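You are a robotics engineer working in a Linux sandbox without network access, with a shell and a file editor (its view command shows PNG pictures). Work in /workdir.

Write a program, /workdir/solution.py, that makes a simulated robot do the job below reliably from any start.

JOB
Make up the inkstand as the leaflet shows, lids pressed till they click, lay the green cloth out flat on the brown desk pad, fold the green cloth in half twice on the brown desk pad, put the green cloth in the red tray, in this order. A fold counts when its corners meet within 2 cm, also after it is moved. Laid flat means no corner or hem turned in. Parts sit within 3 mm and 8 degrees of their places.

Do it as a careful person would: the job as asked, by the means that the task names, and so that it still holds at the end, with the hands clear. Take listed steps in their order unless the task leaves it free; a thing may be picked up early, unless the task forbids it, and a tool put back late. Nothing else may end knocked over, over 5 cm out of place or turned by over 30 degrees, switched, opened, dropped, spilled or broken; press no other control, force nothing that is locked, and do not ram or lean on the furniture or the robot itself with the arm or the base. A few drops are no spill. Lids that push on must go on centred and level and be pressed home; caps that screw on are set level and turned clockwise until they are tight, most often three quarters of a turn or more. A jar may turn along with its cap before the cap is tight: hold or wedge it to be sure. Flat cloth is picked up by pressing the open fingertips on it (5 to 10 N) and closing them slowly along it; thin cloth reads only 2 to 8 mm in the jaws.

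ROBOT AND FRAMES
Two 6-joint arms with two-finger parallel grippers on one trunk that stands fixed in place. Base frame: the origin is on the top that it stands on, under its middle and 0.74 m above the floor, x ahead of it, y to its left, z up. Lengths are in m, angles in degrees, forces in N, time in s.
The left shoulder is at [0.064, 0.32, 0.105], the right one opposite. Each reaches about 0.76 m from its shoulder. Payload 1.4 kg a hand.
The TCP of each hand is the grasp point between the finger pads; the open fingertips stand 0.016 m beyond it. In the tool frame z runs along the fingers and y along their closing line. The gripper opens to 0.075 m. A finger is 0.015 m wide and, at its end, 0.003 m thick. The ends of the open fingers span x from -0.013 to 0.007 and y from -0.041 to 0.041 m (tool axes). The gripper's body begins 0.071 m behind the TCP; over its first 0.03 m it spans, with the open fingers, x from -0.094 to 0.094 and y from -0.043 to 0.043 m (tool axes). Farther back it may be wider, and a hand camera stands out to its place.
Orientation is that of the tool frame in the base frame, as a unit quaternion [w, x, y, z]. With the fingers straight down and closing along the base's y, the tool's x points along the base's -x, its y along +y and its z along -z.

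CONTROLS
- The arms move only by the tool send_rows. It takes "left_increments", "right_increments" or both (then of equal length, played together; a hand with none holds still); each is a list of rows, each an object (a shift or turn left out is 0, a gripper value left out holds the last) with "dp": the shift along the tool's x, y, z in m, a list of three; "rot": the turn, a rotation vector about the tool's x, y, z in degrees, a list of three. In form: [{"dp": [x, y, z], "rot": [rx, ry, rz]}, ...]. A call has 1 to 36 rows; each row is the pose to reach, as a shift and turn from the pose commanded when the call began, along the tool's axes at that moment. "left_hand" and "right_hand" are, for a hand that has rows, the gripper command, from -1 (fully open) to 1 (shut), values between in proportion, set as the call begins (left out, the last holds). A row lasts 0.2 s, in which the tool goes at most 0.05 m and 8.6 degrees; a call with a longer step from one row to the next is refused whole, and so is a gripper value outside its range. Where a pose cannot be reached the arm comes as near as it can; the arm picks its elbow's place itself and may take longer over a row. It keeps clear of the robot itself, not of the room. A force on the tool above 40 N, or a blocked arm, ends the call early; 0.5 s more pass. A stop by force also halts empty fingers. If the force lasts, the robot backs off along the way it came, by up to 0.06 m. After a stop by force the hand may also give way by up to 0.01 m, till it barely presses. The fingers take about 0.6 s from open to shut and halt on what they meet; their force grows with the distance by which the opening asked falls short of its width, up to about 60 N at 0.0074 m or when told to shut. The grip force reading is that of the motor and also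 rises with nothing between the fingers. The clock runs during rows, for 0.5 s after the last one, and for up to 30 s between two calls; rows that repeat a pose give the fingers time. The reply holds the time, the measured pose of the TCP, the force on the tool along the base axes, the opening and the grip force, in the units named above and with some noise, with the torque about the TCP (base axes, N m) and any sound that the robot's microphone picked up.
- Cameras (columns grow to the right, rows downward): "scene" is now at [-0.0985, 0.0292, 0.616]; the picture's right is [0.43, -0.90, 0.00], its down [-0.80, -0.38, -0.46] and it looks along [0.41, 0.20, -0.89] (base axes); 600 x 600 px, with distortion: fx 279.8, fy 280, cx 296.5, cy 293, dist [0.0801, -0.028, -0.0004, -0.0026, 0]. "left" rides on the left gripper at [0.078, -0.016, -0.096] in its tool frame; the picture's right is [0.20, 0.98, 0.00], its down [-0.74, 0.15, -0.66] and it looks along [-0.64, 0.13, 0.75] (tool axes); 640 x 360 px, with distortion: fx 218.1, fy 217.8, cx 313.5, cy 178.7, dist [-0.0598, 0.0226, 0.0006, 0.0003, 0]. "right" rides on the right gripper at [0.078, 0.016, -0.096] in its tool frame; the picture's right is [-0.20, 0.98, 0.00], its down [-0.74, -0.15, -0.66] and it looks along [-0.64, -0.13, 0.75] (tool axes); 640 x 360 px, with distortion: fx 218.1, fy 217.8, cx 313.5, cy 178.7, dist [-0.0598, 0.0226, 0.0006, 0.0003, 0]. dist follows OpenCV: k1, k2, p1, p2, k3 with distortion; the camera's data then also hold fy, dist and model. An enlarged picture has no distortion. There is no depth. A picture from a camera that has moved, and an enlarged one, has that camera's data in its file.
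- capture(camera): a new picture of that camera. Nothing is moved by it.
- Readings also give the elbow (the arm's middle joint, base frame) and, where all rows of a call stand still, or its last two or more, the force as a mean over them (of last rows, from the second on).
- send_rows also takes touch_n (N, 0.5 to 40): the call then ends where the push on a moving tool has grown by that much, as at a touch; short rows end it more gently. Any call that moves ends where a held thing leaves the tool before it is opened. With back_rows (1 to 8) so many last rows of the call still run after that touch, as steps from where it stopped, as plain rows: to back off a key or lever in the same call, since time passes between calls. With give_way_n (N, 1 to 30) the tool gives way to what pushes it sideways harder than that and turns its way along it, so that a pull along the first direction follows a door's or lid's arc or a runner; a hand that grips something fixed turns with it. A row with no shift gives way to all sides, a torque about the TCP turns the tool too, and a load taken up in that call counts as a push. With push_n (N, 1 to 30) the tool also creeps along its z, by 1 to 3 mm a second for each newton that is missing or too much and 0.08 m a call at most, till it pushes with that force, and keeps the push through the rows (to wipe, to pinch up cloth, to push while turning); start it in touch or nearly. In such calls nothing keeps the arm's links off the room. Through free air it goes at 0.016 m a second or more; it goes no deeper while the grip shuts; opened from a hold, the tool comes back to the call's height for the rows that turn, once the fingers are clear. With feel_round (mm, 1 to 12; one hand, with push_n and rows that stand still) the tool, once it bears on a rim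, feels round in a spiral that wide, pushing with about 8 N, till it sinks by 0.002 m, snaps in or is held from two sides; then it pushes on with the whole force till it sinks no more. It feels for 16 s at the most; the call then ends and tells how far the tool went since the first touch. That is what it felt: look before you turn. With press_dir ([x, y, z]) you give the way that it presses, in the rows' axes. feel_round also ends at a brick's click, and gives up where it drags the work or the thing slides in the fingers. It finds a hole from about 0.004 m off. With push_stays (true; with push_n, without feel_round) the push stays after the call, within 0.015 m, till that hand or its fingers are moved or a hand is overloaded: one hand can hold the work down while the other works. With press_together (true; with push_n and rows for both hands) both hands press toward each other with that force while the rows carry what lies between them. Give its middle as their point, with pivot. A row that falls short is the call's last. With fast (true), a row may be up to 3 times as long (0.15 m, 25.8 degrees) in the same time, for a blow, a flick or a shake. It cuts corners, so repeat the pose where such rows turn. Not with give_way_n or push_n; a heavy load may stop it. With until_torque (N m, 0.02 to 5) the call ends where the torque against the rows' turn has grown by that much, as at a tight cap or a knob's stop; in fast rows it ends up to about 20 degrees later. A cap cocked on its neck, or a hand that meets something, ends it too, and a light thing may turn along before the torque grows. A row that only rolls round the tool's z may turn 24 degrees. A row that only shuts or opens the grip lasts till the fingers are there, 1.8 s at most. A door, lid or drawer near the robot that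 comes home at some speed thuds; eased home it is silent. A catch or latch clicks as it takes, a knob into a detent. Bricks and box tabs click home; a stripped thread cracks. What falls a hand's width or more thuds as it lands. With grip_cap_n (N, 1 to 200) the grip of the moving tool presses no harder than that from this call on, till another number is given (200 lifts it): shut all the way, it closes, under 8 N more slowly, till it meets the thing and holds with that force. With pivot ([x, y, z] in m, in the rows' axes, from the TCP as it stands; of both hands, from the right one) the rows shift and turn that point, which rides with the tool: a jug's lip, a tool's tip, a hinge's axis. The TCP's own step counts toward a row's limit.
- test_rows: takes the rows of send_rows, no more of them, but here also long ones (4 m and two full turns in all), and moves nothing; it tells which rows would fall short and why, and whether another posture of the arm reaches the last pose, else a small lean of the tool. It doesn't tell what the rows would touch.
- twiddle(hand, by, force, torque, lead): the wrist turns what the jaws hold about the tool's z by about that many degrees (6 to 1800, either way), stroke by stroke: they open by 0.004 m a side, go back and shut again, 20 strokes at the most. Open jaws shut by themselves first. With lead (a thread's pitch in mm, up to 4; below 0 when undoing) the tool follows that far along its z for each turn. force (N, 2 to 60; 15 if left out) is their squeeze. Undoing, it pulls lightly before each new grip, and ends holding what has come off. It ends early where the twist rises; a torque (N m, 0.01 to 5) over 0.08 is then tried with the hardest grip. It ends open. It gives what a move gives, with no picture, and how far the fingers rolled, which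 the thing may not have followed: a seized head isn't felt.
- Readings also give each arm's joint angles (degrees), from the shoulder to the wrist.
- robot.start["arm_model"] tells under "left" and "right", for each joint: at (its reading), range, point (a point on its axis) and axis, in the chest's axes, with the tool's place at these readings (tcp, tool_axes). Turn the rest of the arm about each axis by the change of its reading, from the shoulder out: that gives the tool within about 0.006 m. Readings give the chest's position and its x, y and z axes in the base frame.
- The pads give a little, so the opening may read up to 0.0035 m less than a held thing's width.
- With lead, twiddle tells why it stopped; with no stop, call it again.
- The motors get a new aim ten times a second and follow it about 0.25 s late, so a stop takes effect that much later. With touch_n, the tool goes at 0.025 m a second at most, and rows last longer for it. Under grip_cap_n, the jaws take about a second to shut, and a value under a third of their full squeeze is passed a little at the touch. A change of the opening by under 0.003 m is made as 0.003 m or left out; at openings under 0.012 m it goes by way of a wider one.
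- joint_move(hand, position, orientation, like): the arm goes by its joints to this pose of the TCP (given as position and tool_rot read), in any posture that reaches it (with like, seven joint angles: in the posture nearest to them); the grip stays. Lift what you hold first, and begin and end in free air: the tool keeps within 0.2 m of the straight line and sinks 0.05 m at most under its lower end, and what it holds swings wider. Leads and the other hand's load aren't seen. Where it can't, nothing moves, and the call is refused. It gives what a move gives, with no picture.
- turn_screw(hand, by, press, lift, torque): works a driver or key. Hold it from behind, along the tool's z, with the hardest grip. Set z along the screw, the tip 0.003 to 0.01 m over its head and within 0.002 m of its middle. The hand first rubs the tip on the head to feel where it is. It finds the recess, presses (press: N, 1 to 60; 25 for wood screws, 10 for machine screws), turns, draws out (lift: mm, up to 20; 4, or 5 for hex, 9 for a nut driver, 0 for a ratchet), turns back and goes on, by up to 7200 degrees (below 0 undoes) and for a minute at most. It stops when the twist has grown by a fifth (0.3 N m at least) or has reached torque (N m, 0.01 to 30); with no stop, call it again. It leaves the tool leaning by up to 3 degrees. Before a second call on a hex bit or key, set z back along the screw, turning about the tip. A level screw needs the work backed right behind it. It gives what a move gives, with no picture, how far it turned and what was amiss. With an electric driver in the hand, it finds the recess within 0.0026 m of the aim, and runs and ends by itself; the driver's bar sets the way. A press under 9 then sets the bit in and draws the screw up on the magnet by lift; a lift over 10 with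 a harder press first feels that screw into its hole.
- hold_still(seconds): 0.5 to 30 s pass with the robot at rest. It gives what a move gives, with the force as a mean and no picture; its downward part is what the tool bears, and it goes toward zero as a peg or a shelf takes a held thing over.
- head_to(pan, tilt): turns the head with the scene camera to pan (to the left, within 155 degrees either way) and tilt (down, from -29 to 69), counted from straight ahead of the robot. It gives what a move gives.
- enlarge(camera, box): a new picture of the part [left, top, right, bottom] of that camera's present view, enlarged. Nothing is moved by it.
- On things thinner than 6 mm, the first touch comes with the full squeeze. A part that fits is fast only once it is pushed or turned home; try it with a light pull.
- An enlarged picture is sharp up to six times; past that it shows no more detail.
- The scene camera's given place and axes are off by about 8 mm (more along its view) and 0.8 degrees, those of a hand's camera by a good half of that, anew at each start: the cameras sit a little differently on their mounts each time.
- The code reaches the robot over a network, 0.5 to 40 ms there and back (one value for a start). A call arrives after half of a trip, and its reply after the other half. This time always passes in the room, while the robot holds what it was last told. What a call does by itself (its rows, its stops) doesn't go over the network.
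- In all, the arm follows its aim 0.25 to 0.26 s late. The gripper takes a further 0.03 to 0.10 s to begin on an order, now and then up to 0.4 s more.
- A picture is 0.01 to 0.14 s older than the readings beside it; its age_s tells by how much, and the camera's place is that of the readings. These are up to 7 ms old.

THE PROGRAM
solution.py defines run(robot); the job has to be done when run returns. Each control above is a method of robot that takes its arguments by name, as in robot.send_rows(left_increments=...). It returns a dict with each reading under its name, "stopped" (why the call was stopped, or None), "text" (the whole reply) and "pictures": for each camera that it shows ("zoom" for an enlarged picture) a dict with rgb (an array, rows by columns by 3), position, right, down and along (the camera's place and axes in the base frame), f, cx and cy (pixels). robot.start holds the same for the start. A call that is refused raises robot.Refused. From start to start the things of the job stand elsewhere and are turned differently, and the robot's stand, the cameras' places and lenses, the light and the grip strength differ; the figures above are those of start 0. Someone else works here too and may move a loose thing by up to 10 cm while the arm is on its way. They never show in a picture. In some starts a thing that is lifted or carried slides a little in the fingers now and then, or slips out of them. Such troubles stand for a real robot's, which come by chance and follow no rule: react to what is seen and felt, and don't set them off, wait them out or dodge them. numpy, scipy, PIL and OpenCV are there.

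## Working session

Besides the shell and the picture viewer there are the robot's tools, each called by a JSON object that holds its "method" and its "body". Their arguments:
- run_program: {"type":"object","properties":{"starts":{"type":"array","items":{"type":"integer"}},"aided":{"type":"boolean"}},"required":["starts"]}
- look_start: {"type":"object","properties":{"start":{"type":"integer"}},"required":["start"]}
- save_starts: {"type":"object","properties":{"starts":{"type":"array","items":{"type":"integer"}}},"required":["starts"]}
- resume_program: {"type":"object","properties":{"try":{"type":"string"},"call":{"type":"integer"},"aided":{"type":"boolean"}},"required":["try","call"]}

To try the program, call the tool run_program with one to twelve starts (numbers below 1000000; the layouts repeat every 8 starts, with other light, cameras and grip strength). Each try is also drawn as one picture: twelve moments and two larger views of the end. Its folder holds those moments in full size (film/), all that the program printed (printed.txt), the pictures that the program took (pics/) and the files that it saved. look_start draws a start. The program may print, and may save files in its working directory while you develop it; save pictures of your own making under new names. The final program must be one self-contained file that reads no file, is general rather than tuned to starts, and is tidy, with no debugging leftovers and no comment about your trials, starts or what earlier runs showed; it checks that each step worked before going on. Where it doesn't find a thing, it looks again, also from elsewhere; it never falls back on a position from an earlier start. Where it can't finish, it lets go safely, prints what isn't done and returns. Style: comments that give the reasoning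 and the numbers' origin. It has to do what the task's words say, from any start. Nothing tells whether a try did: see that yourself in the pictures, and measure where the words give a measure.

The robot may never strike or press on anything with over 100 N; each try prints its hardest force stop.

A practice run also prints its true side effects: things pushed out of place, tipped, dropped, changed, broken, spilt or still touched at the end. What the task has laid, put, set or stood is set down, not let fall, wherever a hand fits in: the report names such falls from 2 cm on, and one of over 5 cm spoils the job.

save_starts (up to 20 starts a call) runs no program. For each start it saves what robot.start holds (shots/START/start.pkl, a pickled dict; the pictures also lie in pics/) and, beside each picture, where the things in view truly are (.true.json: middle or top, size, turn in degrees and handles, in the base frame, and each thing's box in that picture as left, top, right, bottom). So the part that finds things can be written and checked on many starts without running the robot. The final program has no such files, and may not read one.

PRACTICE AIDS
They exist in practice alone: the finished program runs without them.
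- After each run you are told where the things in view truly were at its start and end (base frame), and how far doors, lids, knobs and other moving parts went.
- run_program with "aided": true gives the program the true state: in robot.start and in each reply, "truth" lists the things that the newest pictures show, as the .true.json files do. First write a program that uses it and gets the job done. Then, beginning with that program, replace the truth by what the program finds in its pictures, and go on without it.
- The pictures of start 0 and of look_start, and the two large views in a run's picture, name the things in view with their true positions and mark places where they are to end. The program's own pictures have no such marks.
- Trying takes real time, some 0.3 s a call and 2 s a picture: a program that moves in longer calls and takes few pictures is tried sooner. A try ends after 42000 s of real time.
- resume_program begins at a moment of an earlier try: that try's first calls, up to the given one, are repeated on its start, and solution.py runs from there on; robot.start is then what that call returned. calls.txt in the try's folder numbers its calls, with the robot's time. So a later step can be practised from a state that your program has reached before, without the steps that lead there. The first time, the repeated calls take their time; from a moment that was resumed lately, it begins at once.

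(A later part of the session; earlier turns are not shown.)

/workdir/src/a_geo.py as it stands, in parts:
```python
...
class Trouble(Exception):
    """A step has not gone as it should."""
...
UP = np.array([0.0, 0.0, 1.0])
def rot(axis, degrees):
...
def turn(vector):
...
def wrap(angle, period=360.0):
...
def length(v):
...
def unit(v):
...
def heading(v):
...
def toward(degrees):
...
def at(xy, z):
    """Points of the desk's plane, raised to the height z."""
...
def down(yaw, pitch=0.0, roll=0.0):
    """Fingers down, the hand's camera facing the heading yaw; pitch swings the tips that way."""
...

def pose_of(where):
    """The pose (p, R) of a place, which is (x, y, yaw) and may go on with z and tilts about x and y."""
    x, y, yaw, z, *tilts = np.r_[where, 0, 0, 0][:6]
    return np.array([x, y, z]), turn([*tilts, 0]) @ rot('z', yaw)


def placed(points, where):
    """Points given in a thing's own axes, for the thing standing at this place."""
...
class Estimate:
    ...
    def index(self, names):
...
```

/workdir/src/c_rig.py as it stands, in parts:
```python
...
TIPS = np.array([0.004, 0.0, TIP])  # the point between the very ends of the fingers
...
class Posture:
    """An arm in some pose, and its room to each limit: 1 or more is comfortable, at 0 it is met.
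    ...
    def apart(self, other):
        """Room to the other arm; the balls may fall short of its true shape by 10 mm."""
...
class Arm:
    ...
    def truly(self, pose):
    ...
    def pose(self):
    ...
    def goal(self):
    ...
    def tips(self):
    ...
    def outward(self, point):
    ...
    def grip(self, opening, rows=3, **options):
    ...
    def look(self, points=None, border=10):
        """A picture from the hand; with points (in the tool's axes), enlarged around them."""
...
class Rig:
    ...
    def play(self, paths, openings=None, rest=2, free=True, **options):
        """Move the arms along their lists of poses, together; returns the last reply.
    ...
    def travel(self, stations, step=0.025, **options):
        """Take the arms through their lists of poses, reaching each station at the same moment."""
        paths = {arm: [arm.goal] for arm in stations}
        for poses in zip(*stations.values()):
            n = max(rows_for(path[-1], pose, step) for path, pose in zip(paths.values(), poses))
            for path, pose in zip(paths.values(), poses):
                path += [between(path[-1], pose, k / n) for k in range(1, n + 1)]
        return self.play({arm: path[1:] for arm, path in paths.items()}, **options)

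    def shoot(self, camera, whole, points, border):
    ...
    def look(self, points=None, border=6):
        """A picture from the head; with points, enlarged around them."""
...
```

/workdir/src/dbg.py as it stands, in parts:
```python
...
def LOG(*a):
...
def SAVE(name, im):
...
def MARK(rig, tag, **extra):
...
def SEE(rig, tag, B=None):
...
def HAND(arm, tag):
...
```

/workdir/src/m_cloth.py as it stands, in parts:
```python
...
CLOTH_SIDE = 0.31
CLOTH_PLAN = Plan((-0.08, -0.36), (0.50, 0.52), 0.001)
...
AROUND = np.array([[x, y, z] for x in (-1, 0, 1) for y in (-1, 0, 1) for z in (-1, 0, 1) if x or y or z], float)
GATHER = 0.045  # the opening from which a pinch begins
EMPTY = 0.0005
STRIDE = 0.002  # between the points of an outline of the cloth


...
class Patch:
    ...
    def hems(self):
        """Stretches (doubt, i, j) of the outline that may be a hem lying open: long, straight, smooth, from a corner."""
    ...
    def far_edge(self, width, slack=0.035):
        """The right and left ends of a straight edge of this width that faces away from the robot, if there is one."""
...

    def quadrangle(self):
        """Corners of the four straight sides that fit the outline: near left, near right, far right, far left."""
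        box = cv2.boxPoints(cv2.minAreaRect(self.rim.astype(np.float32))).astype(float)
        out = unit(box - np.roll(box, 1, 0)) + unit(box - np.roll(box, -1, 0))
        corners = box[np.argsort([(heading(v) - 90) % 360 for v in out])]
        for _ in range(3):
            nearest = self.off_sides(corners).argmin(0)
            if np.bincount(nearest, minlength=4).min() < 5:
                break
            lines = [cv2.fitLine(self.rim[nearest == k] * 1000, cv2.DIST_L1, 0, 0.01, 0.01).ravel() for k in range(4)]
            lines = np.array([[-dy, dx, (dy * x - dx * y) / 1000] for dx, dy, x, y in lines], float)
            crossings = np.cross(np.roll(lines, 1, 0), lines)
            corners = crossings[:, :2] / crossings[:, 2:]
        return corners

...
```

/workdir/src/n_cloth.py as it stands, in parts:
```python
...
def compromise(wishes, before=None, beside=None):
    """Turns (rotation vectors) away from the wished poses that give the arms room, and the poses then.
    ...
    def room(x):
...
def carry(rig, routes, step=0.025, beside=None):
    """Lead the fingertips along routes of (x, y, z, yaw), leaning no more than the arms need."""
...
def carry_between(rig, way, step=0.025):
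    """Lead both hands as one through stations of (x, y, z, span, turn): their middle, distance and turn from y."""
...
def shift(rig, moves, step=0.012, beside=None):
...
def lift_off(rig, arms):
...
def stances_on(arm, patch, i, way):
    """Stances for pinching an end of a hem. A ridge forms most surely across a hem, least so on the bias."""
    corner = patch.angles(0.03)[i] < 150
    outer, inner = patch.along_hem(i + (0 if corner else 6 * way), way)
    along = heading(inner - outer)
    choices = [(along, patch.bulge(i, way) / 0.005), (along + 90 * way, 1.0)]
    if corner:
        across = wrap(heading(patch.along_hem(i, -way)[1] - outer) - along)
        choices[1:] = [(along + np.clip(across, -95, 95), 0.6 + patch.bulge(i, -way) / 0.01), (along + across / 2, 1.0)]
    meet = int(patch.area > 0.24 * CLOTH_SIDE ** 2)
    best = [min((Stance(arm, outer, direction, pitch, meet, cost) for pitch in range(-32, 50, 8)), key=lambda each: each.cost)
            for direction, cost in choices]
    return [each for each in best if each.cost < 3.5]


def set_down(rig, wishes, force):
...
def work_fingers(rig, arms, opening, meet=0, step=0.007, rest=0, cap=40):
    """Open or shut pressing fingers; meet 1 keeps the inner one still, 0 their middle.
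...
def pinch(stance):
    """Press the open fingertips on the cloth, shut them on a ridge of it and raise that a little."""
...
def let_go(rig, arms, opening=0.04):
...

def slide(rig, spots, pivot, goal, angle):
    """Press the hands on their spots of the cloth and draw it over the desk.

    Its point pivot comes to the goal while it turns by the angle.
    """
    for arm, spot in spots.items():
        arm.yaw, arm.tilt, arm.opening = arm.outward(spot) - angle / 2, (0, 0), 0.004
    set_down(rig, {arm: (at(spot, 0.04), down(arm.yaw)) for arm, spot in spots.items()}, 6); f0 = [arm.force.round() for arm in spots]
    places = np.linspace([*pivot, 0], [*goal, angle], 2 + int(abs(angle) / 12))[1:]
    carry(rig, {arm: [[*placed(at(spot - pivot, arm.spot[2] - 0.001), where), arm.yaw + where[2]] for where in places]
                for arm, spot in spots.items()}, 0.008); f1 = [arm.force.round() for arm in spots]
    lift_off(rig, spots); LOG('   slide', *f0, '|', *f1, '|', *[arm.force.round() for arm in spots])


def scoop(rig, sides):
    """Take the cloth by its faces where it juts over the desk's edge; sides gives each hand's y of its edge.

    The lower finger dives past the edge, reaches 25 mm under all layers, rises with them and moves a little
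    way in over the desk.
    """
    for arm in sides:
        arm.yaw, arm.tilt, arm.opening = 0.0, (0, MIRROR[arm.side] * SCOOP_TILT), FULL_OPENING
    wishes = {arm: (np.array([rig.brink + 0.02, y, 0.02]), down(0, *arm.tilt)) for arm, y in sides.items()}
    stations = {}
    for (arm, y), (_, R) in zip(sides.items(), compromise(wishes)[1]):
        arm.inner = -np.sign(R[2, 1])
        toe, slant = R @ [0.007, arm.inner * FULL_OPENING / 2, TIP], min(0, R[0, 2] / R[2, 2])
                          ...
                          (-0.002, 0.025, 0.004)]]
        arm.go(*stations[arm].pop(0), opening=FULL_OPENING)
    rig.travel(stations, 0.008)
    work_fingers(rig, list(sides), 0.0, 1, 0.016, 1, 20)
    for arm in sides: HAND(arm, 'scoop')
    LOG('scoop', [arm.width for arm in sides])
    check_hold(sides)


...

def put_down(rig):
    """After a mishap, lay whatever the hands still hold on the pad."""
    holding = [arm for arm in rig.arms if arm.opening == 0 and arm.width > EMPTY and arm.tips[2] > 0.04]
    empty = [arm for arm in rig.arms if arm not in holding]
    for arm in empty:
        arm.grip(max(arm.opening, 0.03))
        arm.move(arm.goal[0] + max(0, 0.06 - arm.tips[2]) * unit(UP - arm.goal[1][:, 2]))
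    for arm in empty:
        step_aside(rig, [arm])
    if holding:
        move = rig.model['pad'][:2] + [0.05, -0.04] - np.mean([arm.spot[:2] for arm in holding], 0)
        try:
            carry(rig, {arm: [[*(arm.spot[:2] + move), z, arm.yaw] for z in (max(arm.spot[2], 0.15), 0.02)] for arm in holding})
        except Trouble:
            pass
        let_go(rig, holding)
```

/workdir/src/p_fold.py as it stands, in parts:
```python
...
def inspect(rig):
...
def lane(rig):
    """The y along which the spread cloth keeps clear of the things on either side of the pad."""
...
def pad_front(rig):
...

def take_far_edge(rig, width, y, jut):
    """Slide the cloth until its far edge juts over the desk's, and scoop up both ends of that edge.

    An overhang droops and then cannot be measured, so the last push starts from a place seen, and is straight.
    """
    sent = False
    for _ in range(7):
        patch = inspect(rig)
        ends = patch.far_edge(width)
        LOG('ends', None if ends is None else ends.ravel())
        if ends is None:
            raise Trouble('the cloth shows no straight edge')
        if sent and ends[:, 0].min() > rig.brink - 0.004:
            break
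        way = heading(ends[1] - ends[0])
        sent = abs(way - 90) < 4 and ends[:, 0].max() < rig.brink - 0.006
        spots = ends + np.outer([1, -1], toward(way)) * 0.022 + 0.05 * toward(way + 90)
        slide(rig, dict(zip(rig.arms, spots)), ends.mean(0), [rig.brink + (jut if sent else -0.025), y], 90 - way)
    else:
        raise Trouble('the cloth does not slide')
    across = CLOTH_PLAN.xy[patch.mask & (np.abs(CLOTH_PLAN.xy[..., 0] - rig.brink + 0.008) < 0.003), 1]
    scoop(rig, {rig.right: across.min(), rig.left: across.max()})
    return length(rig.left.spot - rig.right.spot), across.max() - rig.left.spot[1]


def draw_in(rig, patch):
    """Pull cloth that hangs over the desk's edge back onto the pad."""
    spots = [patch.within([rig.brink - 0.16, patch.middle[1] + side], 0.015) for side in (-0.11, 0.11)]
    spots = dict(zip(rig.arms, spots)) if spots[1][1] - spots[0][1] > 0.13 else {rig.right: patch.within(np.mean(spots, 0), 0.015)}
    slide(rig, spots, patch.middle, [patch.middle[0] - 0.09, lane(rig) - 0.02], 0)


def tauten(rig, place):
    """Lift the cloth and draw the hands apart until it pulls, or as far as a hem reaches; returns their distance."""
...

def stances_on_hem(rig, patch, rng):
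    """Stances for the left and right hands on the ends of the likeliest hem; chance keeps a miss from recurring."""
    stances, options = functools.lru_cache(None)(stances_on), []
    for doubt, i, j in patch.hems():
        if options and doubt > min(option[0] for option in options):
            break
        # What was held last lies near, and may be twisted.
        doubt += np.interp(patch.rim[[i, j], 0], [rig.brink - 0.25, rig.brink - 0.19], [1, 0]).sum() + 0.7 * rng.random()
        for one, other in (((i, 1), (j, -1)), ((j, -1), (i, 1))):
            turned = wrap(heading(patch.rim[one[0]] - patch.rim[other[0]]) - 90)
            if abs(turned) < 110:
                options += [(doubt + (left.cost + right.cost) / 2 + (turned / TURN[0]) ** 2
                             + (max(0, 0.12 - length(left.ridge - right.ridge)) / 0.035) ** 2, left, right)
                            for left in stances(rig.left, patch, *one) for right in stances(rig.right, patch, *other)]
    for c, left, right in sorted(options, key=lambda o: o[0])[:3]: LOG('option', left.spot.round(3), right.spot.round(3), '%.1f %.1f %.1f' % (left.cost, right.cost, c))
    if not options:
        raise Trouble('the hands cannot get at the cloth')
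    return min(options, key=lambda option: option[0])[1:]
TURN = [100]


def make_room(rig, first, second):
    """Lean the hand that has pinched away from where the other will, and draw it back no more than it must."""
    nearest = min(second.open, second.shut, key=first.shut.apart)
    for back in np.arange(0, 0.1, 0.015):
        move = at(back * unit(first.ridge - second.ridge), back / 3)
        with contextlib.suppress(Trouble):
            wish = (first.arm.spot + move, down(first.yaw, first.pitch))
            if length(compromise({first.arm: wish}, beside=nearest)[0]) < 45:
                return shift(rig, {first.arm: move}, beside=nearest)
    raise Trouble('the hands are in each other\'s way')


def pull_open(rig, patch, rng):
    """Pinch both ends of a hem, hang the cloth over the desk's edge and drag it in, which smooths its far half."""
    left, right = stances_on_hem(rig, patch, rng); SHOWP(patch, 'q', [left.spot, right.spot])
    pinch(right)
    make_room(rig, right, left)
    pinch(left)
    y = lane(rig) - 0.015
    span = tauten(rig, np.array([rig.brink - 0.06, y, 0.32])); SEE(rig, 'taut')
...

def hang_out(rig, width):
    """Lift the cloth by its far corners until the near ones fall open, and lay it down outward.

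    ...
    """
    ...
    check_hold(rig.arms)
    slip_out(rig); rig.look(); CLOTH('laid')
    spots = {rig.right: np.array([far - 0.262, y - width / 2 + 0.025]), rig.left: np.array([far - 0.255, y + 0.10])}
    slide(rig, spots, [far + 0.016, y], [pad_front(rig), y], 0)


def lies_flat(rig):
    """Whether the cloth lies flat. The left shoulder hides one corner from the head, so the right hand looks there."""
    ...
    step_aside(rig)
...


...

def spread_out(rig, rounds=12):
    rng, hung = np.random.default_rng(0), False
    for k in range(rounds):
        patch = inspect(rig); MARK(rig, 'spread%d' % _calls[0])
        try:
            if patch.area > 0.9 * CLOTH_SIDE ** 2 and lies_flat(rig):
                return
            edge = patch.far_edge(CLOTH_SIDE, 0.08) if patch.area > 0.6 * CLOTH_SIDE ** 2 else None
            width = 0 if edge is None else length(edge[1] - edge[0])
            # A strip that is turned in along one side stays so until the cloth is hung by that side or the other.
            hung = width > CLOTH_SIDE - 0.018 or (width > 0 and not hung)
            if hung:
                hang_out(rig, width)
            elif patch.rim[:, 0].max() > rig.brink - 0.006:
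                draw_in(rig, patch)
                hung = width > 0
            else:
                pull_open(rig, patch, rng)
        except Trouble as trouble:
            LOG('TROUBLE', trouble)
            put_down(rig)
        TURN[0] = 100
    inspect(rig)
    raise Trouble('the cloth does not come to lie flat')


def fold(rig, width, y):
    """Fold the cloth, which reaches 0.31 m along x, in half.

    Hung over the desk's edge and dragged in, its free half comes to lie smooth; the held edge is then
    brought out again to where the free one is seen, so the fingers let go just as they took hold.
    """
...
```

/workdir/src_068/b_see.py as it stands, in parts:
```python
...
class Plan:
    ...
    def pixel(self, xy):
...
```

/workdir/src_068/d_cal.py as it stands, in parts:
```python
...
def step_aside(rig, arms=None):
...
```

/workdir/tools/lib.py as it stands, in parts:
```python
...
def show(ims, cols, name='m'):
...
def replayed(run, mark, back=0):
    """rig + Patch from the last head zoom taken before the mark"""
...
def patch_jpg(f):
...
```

```bash
cd /workdir && cat /tmp/t8.py /tmp/t9.py; sed -n 120,200p src/d_cal.py
```

```text
exec(open('/workdir/tools/lib.py').read())
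import time
ims=[]
fs=['067_start0/d014','067_start2/d014','067_start5/d014','067_start9/d014','067_start0/d017','067_start0/d023','067_start11/d016','067_start11/d021','067_start2/d017','067_start6/d017','067_start9/d017','067_start9/d020']
for f in fs:
    rig,d=replayed(f.split('/')[0],'cal'); TURN[0]=35 if '014' in f else 100
    P=patch_jpg('/workdir/runs/%s_p.jpg'%f); t=time.time()
    l,r=stances_on_hem(rig,P,np.random.default_rng(0)); print(f,'%.1fs'%(time.time()-t),np.round([l.yaw,l.pitch,l.cost,r.yaw,r.pitch,r.cost,r.shut.apart(l.shut),100*length(l.ridge-r.ridge)],1))
    im=np.ascontiguousarray(P.rgb.astype(np.uint8))
    for s,c in ((l,(0,255,255)),(r,(255,0,0))):
        for k in (-1,1): cv2.circle(im,tuple(int(t) for t in CLOTH_PLAN.pixel(s.spot+k*GATHER/2*toward(s.yaw+90))),4,c,2 if k==s.inner else -1)
    ims.append(cv2.resize(im[::-1,::-1][60:420,130:530],None,fx=0.7,fy=0.7,interpolation=cv2.INTER_AREA))
show(ims,6)
exec(open('/workdir/tools/lib.py').read())
for f in ['068_start2/d032','068_start3/d025','068_start3/d033','068_start4/d027','067_start2/d026','067_start2/d028','067_start2/d032','068_start4/d032','068_start0/d036']:
    try: P=patch_jpg('/workdir/runs/%s_p.jpg'%f)
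    except Exception as e: print(f,e); continue
    q=P.quadrangle(); k=cdist(q,P.rim).argmin(1)
    print(f,[round(P.roughness(k[i],k[(i+1)%4]),2) for i in range(4)],P.creased.sum(),(P.creased&(P.depth>0.025)).sum())

def find_tray(rig):
    """The place of the red tray, whose rim the hands keep clear of from then on."""
    for pan in (None, 0, -30):
        if pan is not None:
            rig.turn_head(pan, GAZE[1])
        where, score = locate(rig.look(), TRAY_OUTLINE, 0.013, np.array([0.6, -1.0, 0.4]), 0.3, DESK, np.arange(-45, 45, 2.0))
        LOG('tray', where, score, TRUTH.get('red tray', [{}])[0].get('centre'))
        if score > 0.3:
            break
    else:
        raise Trouble('the red tray is not to be found')
    if pan is not None:
        rig.turn_head(*GAZE)
    rig.obstacles['tray'] = carried(TRAY_RIM, pose_of(where))
    return where


def find_brink(rig):
    """The x of the desk's front edge, where its bright rim gives way to the floor."""
    pad = rig.model['pad']
    plan = Plan(pad[:2] + [PAD_SIDE / 2 + 0.01, -0.17], pad[:2] + [PAD_SIDE / 2 + 0.10, 0.15], 0.0005)
    light = np.median(plan.picture(rig.look(at(plan.xy, 0.0)), 0.0)[0][..., 0], axis=1) ** 2
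    return plan.xy[ndimage.gaussian_filter1d(light, 2, order=1).argmin(), 0, 0]


def step_aside(rig, arms=None):
    for arm in arms or (rig.right, rig.left):
        if length(arm.tips - ASIDE[arm.side][0]) > 0.01:
            arm.go(*arm.lean(*ASIDE[arm.side]))


def beside_pad(rig, height):
    """Balls that fill the front of the desk to the left of the pad, where the parts tray stands."""
    plan = Plan((0.04, PAD_SIDE / 2 + 0.035), (0.21, 0.50), 0.04)
    spots = placed(at(plan.xy.reshape(-1, 2), height - 0.035), rig.model['pad'])
    return np.c_[spots, np.full(len(spots), 0.035)]


def calibrate_arm(arm, heap):
    """Show the hand its fingertips over bare spots of the pad, and then the pad from many sides."""
    pad = arm.rig.model['pad']
    spots = [placed([x, -MIRROR[arm.side] * y, 0.035], pad) for y in (0.11, 0.15, 0.05) for x in (0.14, 0.07, 0.0)]
    for spot in sorted(spots, key=lambda spot: -min(length(heap.rim - spot[:2]).min(), 0.08))[:3]:
        arm.go(*arm.lean(spot, arm.outward(spot)))
        if learn_fingertips(arm):
            break
        LOG('no fingertips')
    else:
        raise Trouble('the %s camera does not see its fingers' % arm.side)
    used = 0
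    for x, y, z, *angles in PAD_VIEWS[arm.side]:
        pose = (placed([x, y, z], pad), down(*angles))
        if arm.ease(pose) > 0.2:
            arm.go(*pose)
            used += learn_from(arm, [PAD_MARK])
        else: LOG('skip view', x, y, z, arm.ease(pose))
    step_aside(arm.rig, [arm])
    if used < 3:
        raise Trouble('the %s camera does not see the pad' % arm.side)


def calibrate(rig):
    """The readings are off by up to 2 cm and 6 degrees; the pad's square serves to find out by how much."""
    for pan in (0, 15, -15):
        rig.turn_head(GAZE[0] + pan, GAZE[1])
        if learn_pad(rig):
            break
    else:
        raise Trouble('the desk pad is not to be found')
    rig.obstacles['parts tray'] = beside_pad(rig, 0.135)  # as high as a pen stands
    rig.left.move(*rig.left.raised(rig.left.goal, max(0, 0.19 - rig.left.tips[2])))
    step_aside(rig)
    find_tray(rig)
    heap = Patch(rig)
    rig.obstacles['heap'] = np.array([[*heap.middle, 0.0, 0.09]])
    for arm in (rig.right, rig.left):
        calibrate_arm(arm, heap)
    del rig.obstacles['heap']
```

```bash
cd /workdir && python3 - <<'E'
import re
def sub(f,a,b,new):
    s=open(f).read(); i=s.index(a); j=s.index(b,i) if b else len(s); open(f,'w').write(s[:i]+new+s[j:])
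open('tools/ed.py','w').write('''def sub(f,a,b,new):
    f='/workdir/src/'+f; s=open(f).read(); i=s.index(a); j=s.index(b,i+1) if b else len(s); open(f,'w').write(s[:i]+new+s[j:])
def rep(f,a,b):
    f='/workdir/src/'+f; s=open(f).read(); assert s.count(a)==1,(s.count(a),a); open(f,'w').write(s.replace(a,b))
''')
exec(open('tools/ed.py').read())
sub('n_cloth.py','def slide(','def scoop(','''def slide(rig, spots, pivot, goal, angle):
    """Press the hands on their spots of the cloth and draw it over the desk.

    Its point pivot comes to the goal while it turns by the angle. The hands lean from the start as
    they must at the end, and part a little, which keeps the cloth between them taut. They ease
    off slowly, so that the soft wrists catch up while the cloth still follows.
    """
    for arm, spot in spots.items():
        arm.yaw, arm.tilt, arm.opening = arm.outward(spot) - angle / 2, (0, 0), 0.004
    places = np.linspace([*pivot, 0], [*goal, angle], 2 + int(abs(angle) / 12))
    for where in places[[-1, 0]]:
        wishes = {arm: (placed(at(spot - pivot, 0), where), down(arm.yaw + where[2], *arm.tilt)) for arm, spot in spots.items()}
        for arm, (_, R) in zip(spots, compromise(wishes)[1]):
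            arm.yaw, *arm.tilt = angles_of(rot('z', -where[2]) @ R)
    set_down(rig, {arm: (at(spot, 0.04), down(arm.yaw, *arm.tilt)) for arm, spot in spots.items()}, 6); f0 = [(arm.spot - at(spots[arm], 0)) * 1000 for arm in spots]
    middle = np.mean(list(spots.values()), 0)
    carry(rig, {arm: [[*placed(at(spot - pivot + 0.003 * unit(spot - middle), arm.spot[2] - 0.001), where), arm.yaw + where[2]]
                      for where in places[1:]] for arm, spot in spots.items()}, 0.008); f1 = [np.r_[(arm.read[0] - arm.aim[0])[:2] * 1000, arm.force[2]] for arm in spots]
    shift(rig, {arm: 0.005 * UP for arm in spots}, 0.001)
    lift_off(rig, spots); LOG('   slide', *np.round(f0), '|', *np.round(f1), [np.round(arm.tilt) for arm in spots])


''')
rep('a_geo.py','def pose_of(where):','''def angles_of(R):
    """The yaw, pitch and roll that give this orientation."""
    return Rotation.from_matrix(R @ down(0)).as_euler('ZYX', degrees=True) * [1, -1, 1]


def pose_of(where):''')
rep('n_cloth.py','''    rig.travel(stations, 0.008)
    work_fingers(rig, list(sides), 0.0, 1, 0.016, 1, 20)
    for arm in sides: HAND(arm, 'scoop')
''','''    rig.travel({arm: way[:2] for arm, way in stations.items()}, 0.008); ims = [HANDS(rig)]
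    rig.travel({arm: way[2:] for arm, way in stations.items()}, 0.008); ims += [HANDS(rig)]
    work_fingers(rig, list(sides), 0.0, 1, 0.016, 1, 20); ims += [HANDS(rig)]; SAVE('scoop', np.hstack(ims))
''')
sub('n_cloth.py','def put_down(',None,'''def put_down(rig):
    """After a mishap, lay whatever hangs from the hands on the pad, and free them."""
    holding = [arm for arm in rig.arms if arm.opening == 0 and arm.width > EMPTY and arm.tips[2] > 0.04]
    empty = [arm for arm in rig.arms if arm not in holding]
    withdraw(rig, empty)
    if holding:
        move = rig.model['pad'][:2] + [0.08, -0.04] - np.mean([arm.spot[:2] for arm in holding], 0)
        with contextlib.suppress(Trouble):
            shift(rig, {arm: at(move, max(0, 0.15 - arm.spot[2])) for arm in holding}, 0.025)
        with contextlib.suppress(Trouble):
            shift(rig, {arm: (0.015 - arm.spot[2]) * UP for arm in holding}, 0.025)
        withdraw(rig, holding)


def withdraw(rig, arms):
    """Open the hands and take them aside; an arm that is in the other's way gets a second turn."""
    for arm in 2 * list(arms):
        with contextlib.suppress(Trouble):
            if arm.opening < 0.03:
                arm.grip(0.03)
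        with contextlib.suppress(Trouble):
            if arm.tips[2] < 0.045:
                arm.move(arm.goal[0] + (0.06 - arm.tips[2]) * unit(UP - arm.goal[1][:, 2]))
        with contextlib.suppress(Trouble):
            step_aside(rig, [arm])
''')
sub('p_fold.py','def take_far_edge(','def draw_in(','''def take_far_edge(rig, width, y, jut):
    """Slide the cloth until its far edge juts over the desk's, and scoop up both ends of that edge.

    Cloth follows a pull but not a push, so no end is moved back. An overhang droops and then cannot
    be measured, so the last pull starts from a place seen, and is nearly straight.
    """
    patch = inspect(rig)
    ends = patch.far_edge(width)
    if ends is None:
        raise Trouble('the cloth shows no straight edge')
    for pulls in range(5):
        LOG('ends', ends.ravel())
        jutting = ends[:, 0] > rig.brink + 0.002
        if jutting.all():
            break
        way = heading(ends[1] - ends[0])
        spots = ends + np.outer([1, -1], toward(way)) * 0.022 + 0.05 * toward(way + 90)
        x = max(rig.brink - 0.025, ends[:, 0].max()) if abs(way - 90) > 8 and not pulls else rig.brink + jut
        ends[jutting, 0] = x
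        slide(rig, dict(zip(rig.arms, spots)), ends.mean(0), [x, ends[:, 1].mean() if pulls else y], 90 - heading(ends[1] - ends[0]))
        patch = inspect(rig)
        ends = patch.far_corners()
    else:
        raise Trouble('the cloth does not slide')
    across = CLOTH_PLAN.xy[patch.mask & (np.abs(CLOTH_PLAN.xy[..., 0] - rig.brink + 0.008) < 0.003), 1]
    scoop(rig, {rig.right: across.min(), rig.left: across.max()})
    return length(rig.left.spot - rig.right.spot), across.max() - rig.left.spot[1]


''')
rep('m_cloth.py','''    def quadrangle(self):''','''    def far_corners(self):
        return self.rim[(self.rim @ [[1, 1], [-1, 1]]).argmax(0)]

    def quadrangle(self):''')
sub('p_fold.py','def stances_on_hem(','def hang_out(','''def stances_on_hem(rig, patch, rng):
    """Stances for the two hands on the ends of the likeliest hem, the farther one first.

    Chance keeps a miss from recurring.
    """
    stances, options = functools.lru_cache(None)(stances_on), []
    for doubt, i, j in patch.hems():
        if options and doubt > min(option[0] for option in options):
            break
        doubt += 0.7 * rng.random()
        if patch.area > HEAP:  # what was held last lies near, and may be twisted
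            doubt += np.interp(patch.rim[[i, j], 0], [rig.brink - 0.25, rig.brink - 0.19], [1, 0]).sum()
        for one, other in (((i, 1), (j, -1)), ((j, -1), (i, 1))):
            turned = wrap(heading(patch.rim[one[0]] - patch.rim[other[0]]) - 90)
            if abs(turned) < 110:
                options += [(doubt + (left.cost + right.cost) / 2 + (turned / 100) ** 2
                             + (max(0, 1 - left.shut.apart(right.shut)) / 2.5) ** 2, left, right)
                            for left in stances(rig.left, patch, *one) for right in stances(rig.right, patch, *other)]
    for c, left, right in sorted(options, key=lambda o: o[0])[:3]: LOG('option', left.spot.round(3), right.spot.round(3), '%.1f %.1f %.1f = %.1f' % (left.cost, right.cost, left.shut.apart(right.shut), c))
    if not options:
        raise Trouble('the hands cannot get at the cloth')
    _, left, right = min(options, key=lambda option: option[0])
    return (left, right) if left.spot[0] > right.spot[0] + 0.1 else (right, left)


def make_room(rig, first, second):
    """Lean the hand that has pinched away from where the other will, and draw it back no more than it must."""
    nearest = min(second.open, second.shut, key=first.shut.apart)
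    for back in np.arange(0, 0.1, 0.015):
        move = at(back * unit(first.ridge - second.ridge), back / 3)
        with contextlib.suppress(Trouble):
            wish = (first.arm.spot + move, down(first.yaw, first.pitch))
            if length(compromise({first.arm: wish}, beside=nearest)[0]) < 45:
                break
    else:
        raise Trouble('the hands are in each other\\'s way')
    shift(rig, {first.arm: move}, beside=nearest)


def pull_open(rig, patch, rng):
    """Pinch both ends of a hem, hang the cloth over the desk's edge and drag it in, which smooths its far half."""
    first, second = stances_on_hem(rig, patch, rng); SHOWP(patch, 'q', [first.spot, second.spot])
    pinch(first)
    make_room(rig, first, second)
    pinch(second)
    y = lane(rig) - 0.015
    span = tauten(rig, np.array([rig.brink - 0.06, y, 0.32])); SEE(rig, 'taut')
    way = [(0.035, 0.28), (0.04, 0.12), (-0.04, 0.04), (-0.20, 0.04), (-0.24, 0.08), (-0.285, 0.02)]
    carry_between(rig, [(rig.brink + x, y, z, span, 0) for x, z in way])
    let_go(rig, rig.arms)


''')
rep('m_cloth.py',"EMPTY = 0.0005\n","EMPTY = 0.0005\nHEAP = 0.24 * CLOTH_SIDE ** 2  # the most that a crumpled cloth covers\n")
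rep('n_cloth.py',"meet = int(patch.area > 0.24 * CLOTH_SIDE ** 2)","meet = int(patch.area > HEAP)")
sub('p_fold.py',"    spots = {rig.right: np.array([far - 0.262","def lies_flat(",'''    draw_back(rig, np.array([[far + 0.003, y + side * width / 2] for side in (-1, 1)]), rig.brink - 0.015)


def draw_back(rig, ends, x):
    """Draw the outspread cloth in by its near edge, until the ends of its far edge are at x."""
    way = heading(ends[1] - ends[0])
    spots = ends + np.outer([0.025, -0.04], toward(way)) + (CLOTH_SIDE - 0.06) * toward(way + 90)
    slide(rig, dict(zip(rig.arms, spots)), ends.mean(0), [x, lane(rig)], 90 - way)


''')
rep('p_fold.py',"""and lies_flat(rig):
                return
""","""and lies_flat(rig):
                if patch.far_corners()[:, 0].mean() < pad_front(rig) + 0.015:
                    return
                draw_back(rig, patch.far_corners(), pad_front(rig) + 0.004)
                continue
""")
rep('p_fold.py',"        TURN[0] = 100\n","")
rep('dbg.py',"TN = {","""def HANDS(rig):
    return np.vstack([cv2.resize(arm.look(TIPS + [0, arm.inner * arm.width / 2, -0.01] + 0.035 * unit(AROUND), 0).rgb[:, 140:500], (300, 300), interpolation=cv2.INTER_AREA) * 1.2 for arm in rig.arms])
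TN = {""")
E
cat >> tools/lib.py <<'E'
class Ghost:
    """kinematic stand-in for the robot"""
    Refused = Exception
    def __init__(s, rig): s.rig, s.start, s.t, s.least = rig, rig.robot.start, 0, 9; s.pose = {a.side: a.aim for a in rig.arms}
    def reply(s):
        r = dict(text='', stopped=None)
        for k, (p, R) in s.pose.items():
            r[k + '_position'], r[k + '_tool_rot'], r[k + '_width'], r[k + '_ft_force'] = p, np.roll(Rotation.from_matrix(R).as_quat(), 1), 0.002, [0, 0, 0]
        return r
    def hold_still(s, **k): return s.reply()
    def send_rows(s, **kw):
        start = dict(s.pose); n = max(len(kw.get(k + '_increments', [])) for k in start); s.t += 0.5 + 0.2 * n
        for i in range(n):
            for k, (p, R) in start.items():
                if k + '_increments' in kw: r = kw[k + '_increments'][i]; s.pose[k] = (p + R @ r['dp'], R @ turn(r['rot']))
            P = [Posture(a, a.truly(s.pose[a.side])) for a in s.rig.arms]
            s.least = min(s.least, P[0].apart(P[1]), P[0].room.min(), P[1].room.min())
        return s.reply()
def ghostly(run):
    global SHOWP, SEE, HANDS, SAVE
    rig, d = replayed(run, 'cal'); rig.robot = Ghost(rig); rig.look = lambda *a: None
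    SHOWP = SEE = SAVE = lambda *a: None; HANDS = lambda rig: np.zeros((2, 2))
    return rig
E
cat > /tmp/t8.py <<'E'
exec(open('/workdir/tools/lib.py').read())
import time
ims=[]
fs=sys.argv[1:]
for f in fs:
    rig=ghostly(f.split('/')[0])
    P=patch_jpg(glob.glob('/workdir/runs/%s_*.jpg'%f)[0]); t=time.time()
    l,r=stances_on_hem(rig,P,np.random.default_rng(0)); print(f,'%.1fs'%(time.time()-t),l.arm.side,np.round([l.yaw,l.pitch,l.cost,r.yaw,r.pitch,r.cost,r.shut.apart(l.shut),100*length(l.ridge-r.ridge)],1),end=' ')
    try: pull_open(rig,P,np.random.default_rng(0)); step_aside(rig); print('ok',end='')
    except Trouble as e: import traceback; print(e,[x.name for x in traceback.extract_tb(e.__traceback__)][2:4],end='')
    print(' least %.2f t %.0f cpu %.0f'%(rig.robot.least,rig.robot.t,time.time()-t))
    im=np.ascontiguousarray(P.rgb.astype(np.uint8))
    for s in (l,r):
        for k in (-1,1): cv2.circle(im,tuple(int(t) for t in CLOTH_PLAN.pixel(s.spot+k*GATHER/2*toward(s.yaw+90))),4,(0,255,255) if s.arm.side=='left' else (255,0,0),2 if k==s.inner else -1)
    ims.append(cv2.resize(im[::-1,::-1][50:430,130:530],None,fx=0.6,fy=0.6,interpolation=cv2.INTER_AREA))
show(ims,7)
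E
export OMP_NUM_THREADS=1; python3 /tmp/t8.py 069_start8/d014 069_start9/d014 069_start11/d013 069_start13/d014 069_start10/d017 069_start10/d020 069_start10/d023 069_start11/d043 069_start15/d035 069_start9/d036 069_start14/d032 069_start14/d020 069_start13/d017 069_start15/d026
```

```text
069_start8/d014 0.4s right [100.8  32.    1.9  49.5   0.    1.   -0.5   9.5] ok least -0.70 t 72 cpu 4
069_start9/d014 0.7s right [112.5  32.    1.3  50.1   0.    1.   -0.7   8.6] ok least -0.56 t 73 cpu 5
069_start11/d013 0.7s right [113.   24.    1.3  50.1   0.    1.   -0.4   8.7] ok least -0.99 t 73 cpu 6
069_start13/d014 0.6s right [109.7  24.    1.3  49.4   0.    1.   -0.4   8.9] ok least -0.49 t 73 cpu 6
069_start10/d017 0.6s left [-46.9   0.    0.5 140.5   0.    1.    0.8  12.8] ok least 0.81 t 69 cpu 4
069_start10/d020 1.2s left [ 64.    0.    0.7 100.1  40.    0.7   1.8  15.4] ok least 0.02 t 66 cpu 5
069_start10/d023 0.4s right [-3.3  0.   1.  65.8  0.   0.7  1.2 17.3] ok least 0.74 t 63 cpu 3
069_start11/d043 0.4s left [-82.2   0.    0.2  90.    8.    0.3  -0.3  21.6] ok least 0.53 t 62 cpu 4
069_start15/d035 0.4s right [ 96.6  16.    0.4 -88.6   0.    0.2   1.2  21.1] ok least 0.63 t 65 cpu 5
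069_start9/d036 0.8s right [100.5  16.    0.8   6.6   0.    0.6   3.6  21.8] ok least 0.77 t 56 cpu 4
069_start14/d032 0.7s right [93.8  8.   0.8  2.5  0.   0.2  0.5 16.7] ok least 0.77 t 62 cpu 4
069_start14/d020 0.8s right [ 70.8  32.    0.7  33.  -32.    2.3  -0.6  18.3] ok least 0.13 t 63 cpu 4
069_start13/d017 0.9s left [-52.1   0.    0.2 138.9  16.    1.1   0.3  10.2] ok least 0.71 t 72 cpu 5
069_start15/d026 0.9s right [47.4 24.   1.2 10.8  0.   0.3  2.5 17.5] ok least 1.03 t 61 cpu 4
```

View /workdir/pics/m.png

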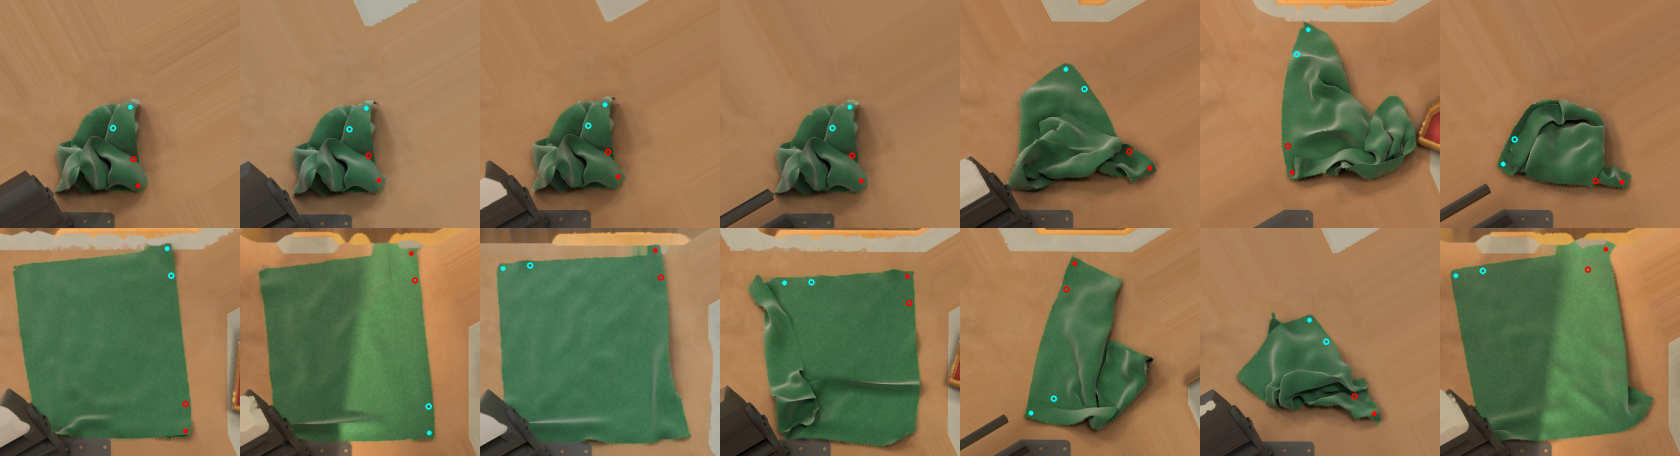

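```bash
cd /workdir && python3 - <<'E'
exec(open('tools/ed.py').read())
s=open('tools/lib.py').read()
s=s.replace("            s.least = min(s.least, P[0].apart(P[1]), P[0].room.min(), P[1].room.min())\n","""            v = np.r_[P[0].room, P[1].room, P[0].apart(P[1])]
            if v.min() < s.least:
                import traceback; s.least = v.min(); s.where = ([x.name for x in traceback.extract_stack()][2:-2], i, n, int(v.argmin()))
""")
open('tools/lib.py','w').write(s)
rep('p_fold.py',"(turned / 100) ** 2","(turned / (100 if patch.area > HEAP else TURN[0])) ** 2")
rep('dbg.py',"TN = {","TURN = [float(os.environ.get('TURN', 35))]\nTN = {")
E
sed -i "s/time.time()-t))$/time.time()-t),rig.robot.where)/" /tmp/t8.py; export OMP_NUM_THREADS=1; TURN=100 python3 /tmp/t8.py 069_start8/d014 069_start11/d013 069_start10/d020 069_start14/d020 | cut -d']' -f2-; rm /tmp/w/log.txt; python3 /tmp/t8.py 069_start8/d014 069_start9/d014 069_start11/d013 069_start13/d014  069_start10/d014 069_start12/d014 069_start15/d014; grep option /tmp/w/log.txt | awk 'NR%6>0 && NR%6<4'
```

```text
 ok least -0.70 t 72 cpu 4 (['tauten', 'carry', 'travel'], 23, 32, 18)
 ok least -0.99 t 73 cpu 5 (['tauten', 'carry', 'travel'], 28, 36, 18)
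 ok least 0.02 t 66 cpu 5 (['tauten', 'carry', 'travel'], 19, 30, 18)
 ok least 0.13 t 63 cpu 4 (['pinch', 'set_down', 'travel'], 3, 8, 6)
069_start8/d014 1.2s right [100.8  32.    1.7   1.2 -24.    0.9  -0.7   6.5] ok least 0.43 t 73 cpu 6 (['pinch', 'set_down', 'travel'], 2, 8, 18)
069_start9/d014 1.4s right [91.3 16.   1.3 44.2  0.   1.6 -0.9 10.2] ok least 0.20 t 70 cpu 5 (['pinch', 'set_down', 'travel'], 3, 8, 18)
069_start11/d013 1.2s right [113.   24.    1.3  53.5 -24.    1.2  -0.8   9.1] ok least 0.34 t 72 cpu 6 (['tauten', 'carry', 'travel'], 3, 30, 18)
069_start13/d014 1.6s right [49.4 24.   1.2 45.8  0.   1.5 -0.7  9.2] ok least 0.84 t 70 cpu 6 (['tauten', 'carry', 'travel'], 21, 24, 12)
069_start10/d014 0.8s right [111.6  24.    1.3  50.2 -24.    1.2  -0.8   8.8] ok least 0.79 t 71 cpu 5 (['tauten', 'carry', 'travel'], 5, 29, 18)
069_start12/d014 1.3s right [50.3 24.   1.2 47.6  0.   1.6 -0.3  9.2] ok least 0.72 t 70 cpu 5 (['pinch', 'set_down', 'travel'], 3, 8, 18)
069_start15/d014 0.8s right [91.2 16.   0.9 45.   0.   1.2 -0.9 10.1] ok least 0.27 t 70 cpu 4 (['pinch', 'set_down', 'travel'], 3, 8, 18)
[0 0s] option [0.139 0.225] [0.162 0.163] 0.9 1.7 -0.7 = 9.1
[0 0s] option [0.217 0.267] [0.249 0.172] 1.4 1.3 -0.8 = 9.3
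[0 0s] option [0.196 0.261] [0.249 0.172] 1.3 1.3 -1.3 = 9.6
[0 0s] option [0.213 0.275] [0.247 0.179] 1.6 1.3 -0.9 = 8.9
[0 0s] option [0.192 0.269] [0.247 0.179] 1.3 1.3 -1.4 = 9.1
[0 0s] option [0.192 0.269] [0.252 0.193] 1.3 1.1 -1.6 = 9.2
[0 0s] option [0.17  0.259] [0.176 0.168] 1.2 1.3 -0.8 = 7.2
[0 0s] option [0.17  0.259] [0.165 0.179] 1.2 1.3 -1.4 = 7.6
[0 0s] option [0.17  0.259] [0.167 0.17 ] 1.2 1.9 -0.3 = 8.7
[0 0s] option [0.212 0.269] [0.254 0.188] 1.5 1.2 -0.7 = 8.9
[0 0s] option [0.212 0.269] [0.249 0.174] 1.5 1.3 -1.1 = 9.2
[0 0s] option [0.191 0.263] [0.254 0.188] 1.3 1.2 -1.4 = 9.2
[0 0s] option [0.175 0.252] [0.174 0.163] 1.2 1.3 -0.8 = 7.9
[0 0s] option [0.175 0.252] [0.164 0.175] 1.2 1.2 -1.0 = 8.0
[0 0s] option [0.175 0.252] [0.149 0.177] 1.2 2.8 -0.9 = 8.7
[0 0s] option [0.209 0.272] [0.253 0.191] 1.6 1.2 -0.3 = 8.2
[0 0s] option [0.209 0.272] [0.248 0.176] 1.6 1.1 -0.6 = 8.3
[0 0s] option [0.189 0.265] [0.253 0.191] 1.3 1.2 -1.2 = 8.6
[0 0s] option [0.213 0.273] [0.246 0.178] 1.2 0.9 -0.9 = 8.8
[0 0s] option [0.193 0.267] [0.246 0.178] 1.3 0.9 -1.2 = 9.1
[0 0s] option [0.205 0.275] [0.246 0.178] 1.6 0.9 -0.6 = 9.2
```

View /workdir/pics/m.png

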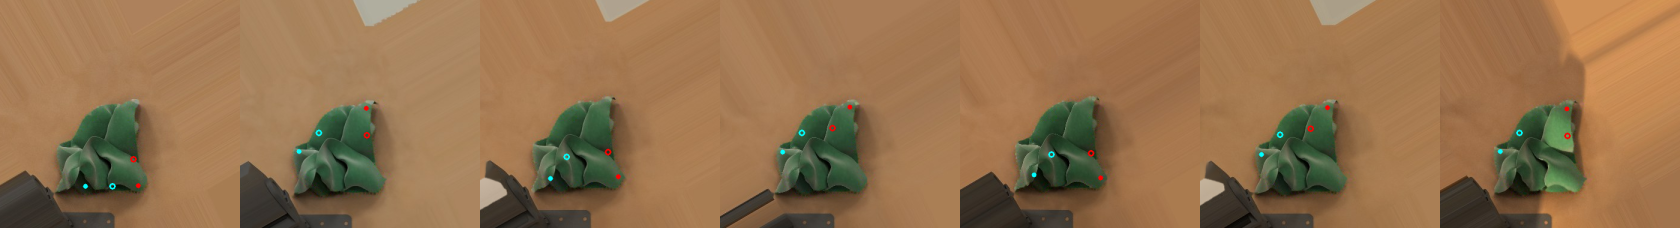

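```bash
cd /workdir && python3 - <<'E'
exec(open('tools/ed.py').read())
rep('c_rig.py',"""        return self.play({arm: path[1:] for arm, path in paths.items()}, **options)
""","""        both = zip(*(paths.get(arm, itertools.repeat(arm.goal)) for arm in self.arms))
        room = [Posture.apart(*map(Posture, self.arms, poses)) for poses in both]
        if min(room) < min(0.15, room[0] - 0.1):
            raise Trouble('the arms would meet')
        return self.play({arm: path[1:] for arm, path in paths.items()}, **options)
""")
sub('p_fold.py','def stances_on_hem(','    for c, left, right in sorted','''def stances_on_hem(rig, patch, tried, turn):
    """Stances for the two hands on the ends of the likeliest hem, the farther one first.

    A hem that is turned from y by about this angle is preferred, and so is one that was not tried before.
    """
    stances, options = functools.lru_cache(None)(stances_on), []
    for doubt, i, j in patch.hems():
        if options and doubt > min(option[0] for option in options):
            break
        if patch.area > HEAP:  # what was held last lies near, and may be twisted
            doubt += np.interp(patch.rim[[i, j], 0], [rig.brink - 0.25, rig.brink - 0.19], [1, 0]).sum()
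        for one, other, flipped in (((i, 1), (j, -1), 0), ((j, -1), (i, 1), 0.5)):
            turned = abs(wrap(heading(patch.rim[one[0]] - patch.rim[other[0]]) - 90))
            for left, right in itertools.product(stances(rig.left, patch, *one), stances(rig.right, patch, *other)) if turned < 110 else ():
                again = sum(max(length(left.spot - a), length(right.spot - b)) < 0.025 for a, b in tried)
                options.append((doubt + flipped + 2 * again + (left.cost + right.cost) / 2
                                + ((turned - turn) / (40 if turn or patch.area < HEAP else 100)) ** 2
                                + (max(0, 1 - left.shut.apart(right.shut)) / 2) ** 2
                                + (max(0, 0.12 - length(left.ridge - right.ridge)) / 0.035) ** 2, left, right))
''')
rep('p_fold.py',"    return (left, right) if left.spot[0]","    tried.append((left.spot, right.spot))\n    return (left, right) if left.spot[0]")
rep('p_fold.py','def pull_open(rig, patch, rng):','def pull_open(rig, first, second):')
rep('p_fold.py',"    first, second = stances_on_hem(rig, patch, rng); SHOWP(patch, 'q', [first.spot, second.spot])\n","")
sub('p_fold.py','def spread_out(','def fold(','''def spread_out(rig, rounds=12):
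    tried, hung = [], False
    for k in range(rounds):
        patch = inspect(rig); MARK(rig, 'spread%d' % _calls[0])
        edge = patch.far_edge(CLOTH_SIDE, 0.08) if patch.area > 0.6 * CLOTH_SIDE ** 2 else None
        width = 0 if edge is None else length(edge[1] - edge[0])
        try:
            if patch.area > 0.9 * CLOTH_SIDE ** 2 and lies_flat(rig):
                if patch.far_corners()[:, 0].mean() < pad_front(rig) + 0.015:
                    return
                draw_back(rig, patch.far_corners(), pad_front(rig) + 0.004)
            elif width > CLOTH_SIDE - 0.018 or (width and not hung):
                hang_out(rig, width)
                hung = True
            elif patch.rim[:, 0].max() > rig.brink - 0.003:
                draw_in(rig, patch)
            elif patch.area < HEAP and patch.middle[0] < rig.brink - 0.2:  # too near for the left hand
                slide(rig, {rig.right: patch.middle}, patch.middle, [rig.brink - 0.14, lane(rig) - 0.02], 0)
            else:
                # A strip that is turned in along one side stays so until the cloth is hung by a side.
                turn, hung = 90 * hung, False
                both = stances_on_hem(rig, patch, tried, turn); SHOWP(patch, 'q', [s.spot for s in both])
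                pull_open(rig, *both)
        except Trouble as trouble:
            LOG('TROUBLE', trouble, WHERE(trouble))
            put_down(rig)
    inspect(rig)
    raise Trouble('the cloth does not come to lie flat')


''')
rep('dbg.py',"TN = {","def WHERE(e):\n    import traceback; return [f.name for f in traceback.extract_tb(e.__traceback__)][1:]\nTN = {")
E
cat > /tmp/t11.py <<'E'
exec(open('/workdir/tools/lib.py').read())
for run in sys.argv[1:]:
    rig=ghostly(run); y=lane(rig)
    def attempt(name,f):
        rig.robot.least=9; t=rig.robot.t
        try: f(); step_aside(rig); print(run,name,'ok',end='')
        except Trouble as e: print(run,name,e,WHERE(e),end=''); put_down(rig)
        print(' least %.2f t %.0f'%(rig.robot.least,rig.robot.t-t),rig.robot.where,[np.round([a.yaw,*a.tilt]) for a in rig.arms])
    attempt('heap',lambda:slide(rig,{rig.right:np.array([0.19,0.21])},[0.19,0.21],[0.305,0.18],0))
    for w in (0.31,0.26):
        attempt('back',lambda:draw_back(rig,np.array([[0.51,y-w/2],[0.51,y+w/2]]),0.432))
    attempt('back2',lambda:draw_back(rig,np.array([[0.44,y-.155],[0.43,y+.155]]),0.414))
    sp=np.array([[0.32,y-0.11],[0.32,y+0.11]])
    attempt('turn',lambda:slide(rig,dict(zip(rig.arms,sp)),sp.mean(0),[rig.brink-0.18,y-0.03],90))
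    sp=np.array([[0.37,y-0.03-0.055],[0.37,y-0.03+0.055]])
    attempt('strip',lambda:slide(rig,dict(zip(rig.arms,sp)),sp.mean(0),[0.42,y-0.05],0))
E
python3 /tmp/t11.py 069_start8 069_start12 069_start15
```

```text
069_start8 heap ok least 1.23 t 20 (['step_aside', 'go', 'follow'], 15, 18, 3) [array([77., 18., -2.]), array([0., 0., 0.])]
069_start8 back ok least 1.23 t 23 (['step_aside', 'go', 'follow'], 12, 15, 3) [array([61.,  0.,  0.]), array([23., -9., 17.])]
069_start8 back ok least 1.17 t 24 (['<lambda>', 'draw_back', 'slide', 'lift_off', 'shift', 'carry', 'travel'], 3, 6, 12) [array([64.,  4., -2.]), array([ 15., -18.,  10.])]
069_start8 back2 ok least 1.13 t 22 (['<lambda>', 'draw_back', 'slide', 'lift_off', 'shift', 'carry', 'travel'], 3, 6, 12) [array([69.,  0.,  0.]), array([ 26., -11.,  22.])]
069_start8 turn ok least 0.96 t 30 (['<lambda>', 'slide', 'carry', 'travel'], 12, 36, 16) [array([105.,  17., -13.]), array([49.,  3., -8.])]
069_start8 strip ok least 1.23 t 23 (['step_aside', 'go', 'follow'], 11, 14, 3) [array([48., 23., 11.]), array([-11.,  -1., -16.])]
069_start12 heap ok least 1.07 t 20 (['<lambda>', 'slide', 'set_down', 'go', 'follow'], 0, 21, 12) [array([78., 18., -5.]), array([0., 0., 0.])]
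069_start12 back ok least 1.07 t 23 (['<lambda>', 'draw_back', 'slide', 'set_down', 'go', 'follow'], 0, 14, 12) [array([62.,  0., -0.]), array([ 21., -13.,  15.])]
069_start12 back ok least 1.20 t 24 (['<lambda>', 'draw_back', 'slide', 'set_down', 'go', 'follow'], 0, 15, 12) [array([63.,  5., -0.]), array([ 17., -13.,   8.])]
069_start12 back2 ok least 1.19 t 22 (['<lambda>', 'draw_back', 'slide', 'lift_off', 'shift', 'carry', 'travel'], 3, 6, 12) [array([69.,  0.,  0.]), array([ 25., -16.,  20.])]
069_start12 turn ok least 0.96 t 30 (['<lambda>', 'slide', 'set_down', 'travel'], 1, 6, 3) [array([107.,  17., -14.]), array([49.,  1., -7.])]
069_start12 strip ok least 1.20 t 23 (['step_aside', 'go', 'follow'], 8, 11, 12) [array([50., 21.,  9.]), array([-10.,  -1., -18.])]
069_start15 heap ok least 1.05 t 20 (['<lambda>', 'slide', 'set_down', 'go', 'follow'], 0, 22, 12) [array([77., 17., -1.]), array([0., 0., 0.])]
069_start15 back ok least 1.05 t 23 (['<lambda>', 'draw_back', 'slide', 'set_down', 'go', 'follow'], 0, 15, 12) [array([62., -0., -0.]), array([ 21., -13.,  14.])]
069_start15 back ok least 1.06 t 24 (['step_aside', 'go', 'follow'], 7, 10, 12) [array([65.,  6., -4.]), array([ 15., -15.,   8.])]
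069_start15 back2 ok least 1.06 t 22 (['step_aside', 'go', 'follow'], 7, 10, 12) [array([70., -0.,  0.]), array([ 25., -16.,  19.])]
069_start15 turn ok least 1.06 t 30 (['step_aside', 'go', 'follow'], 12, 15, 12) [array([106.,  16., -13.]), array([50.,  3., -8.])]
069_start15 strip ok least 1.06 t 23 (['step_aside', 'go', 'follow'], 8, 11, 12) [array([50., 23., 10.]), array([ -9.,  -2., -19.])]
```

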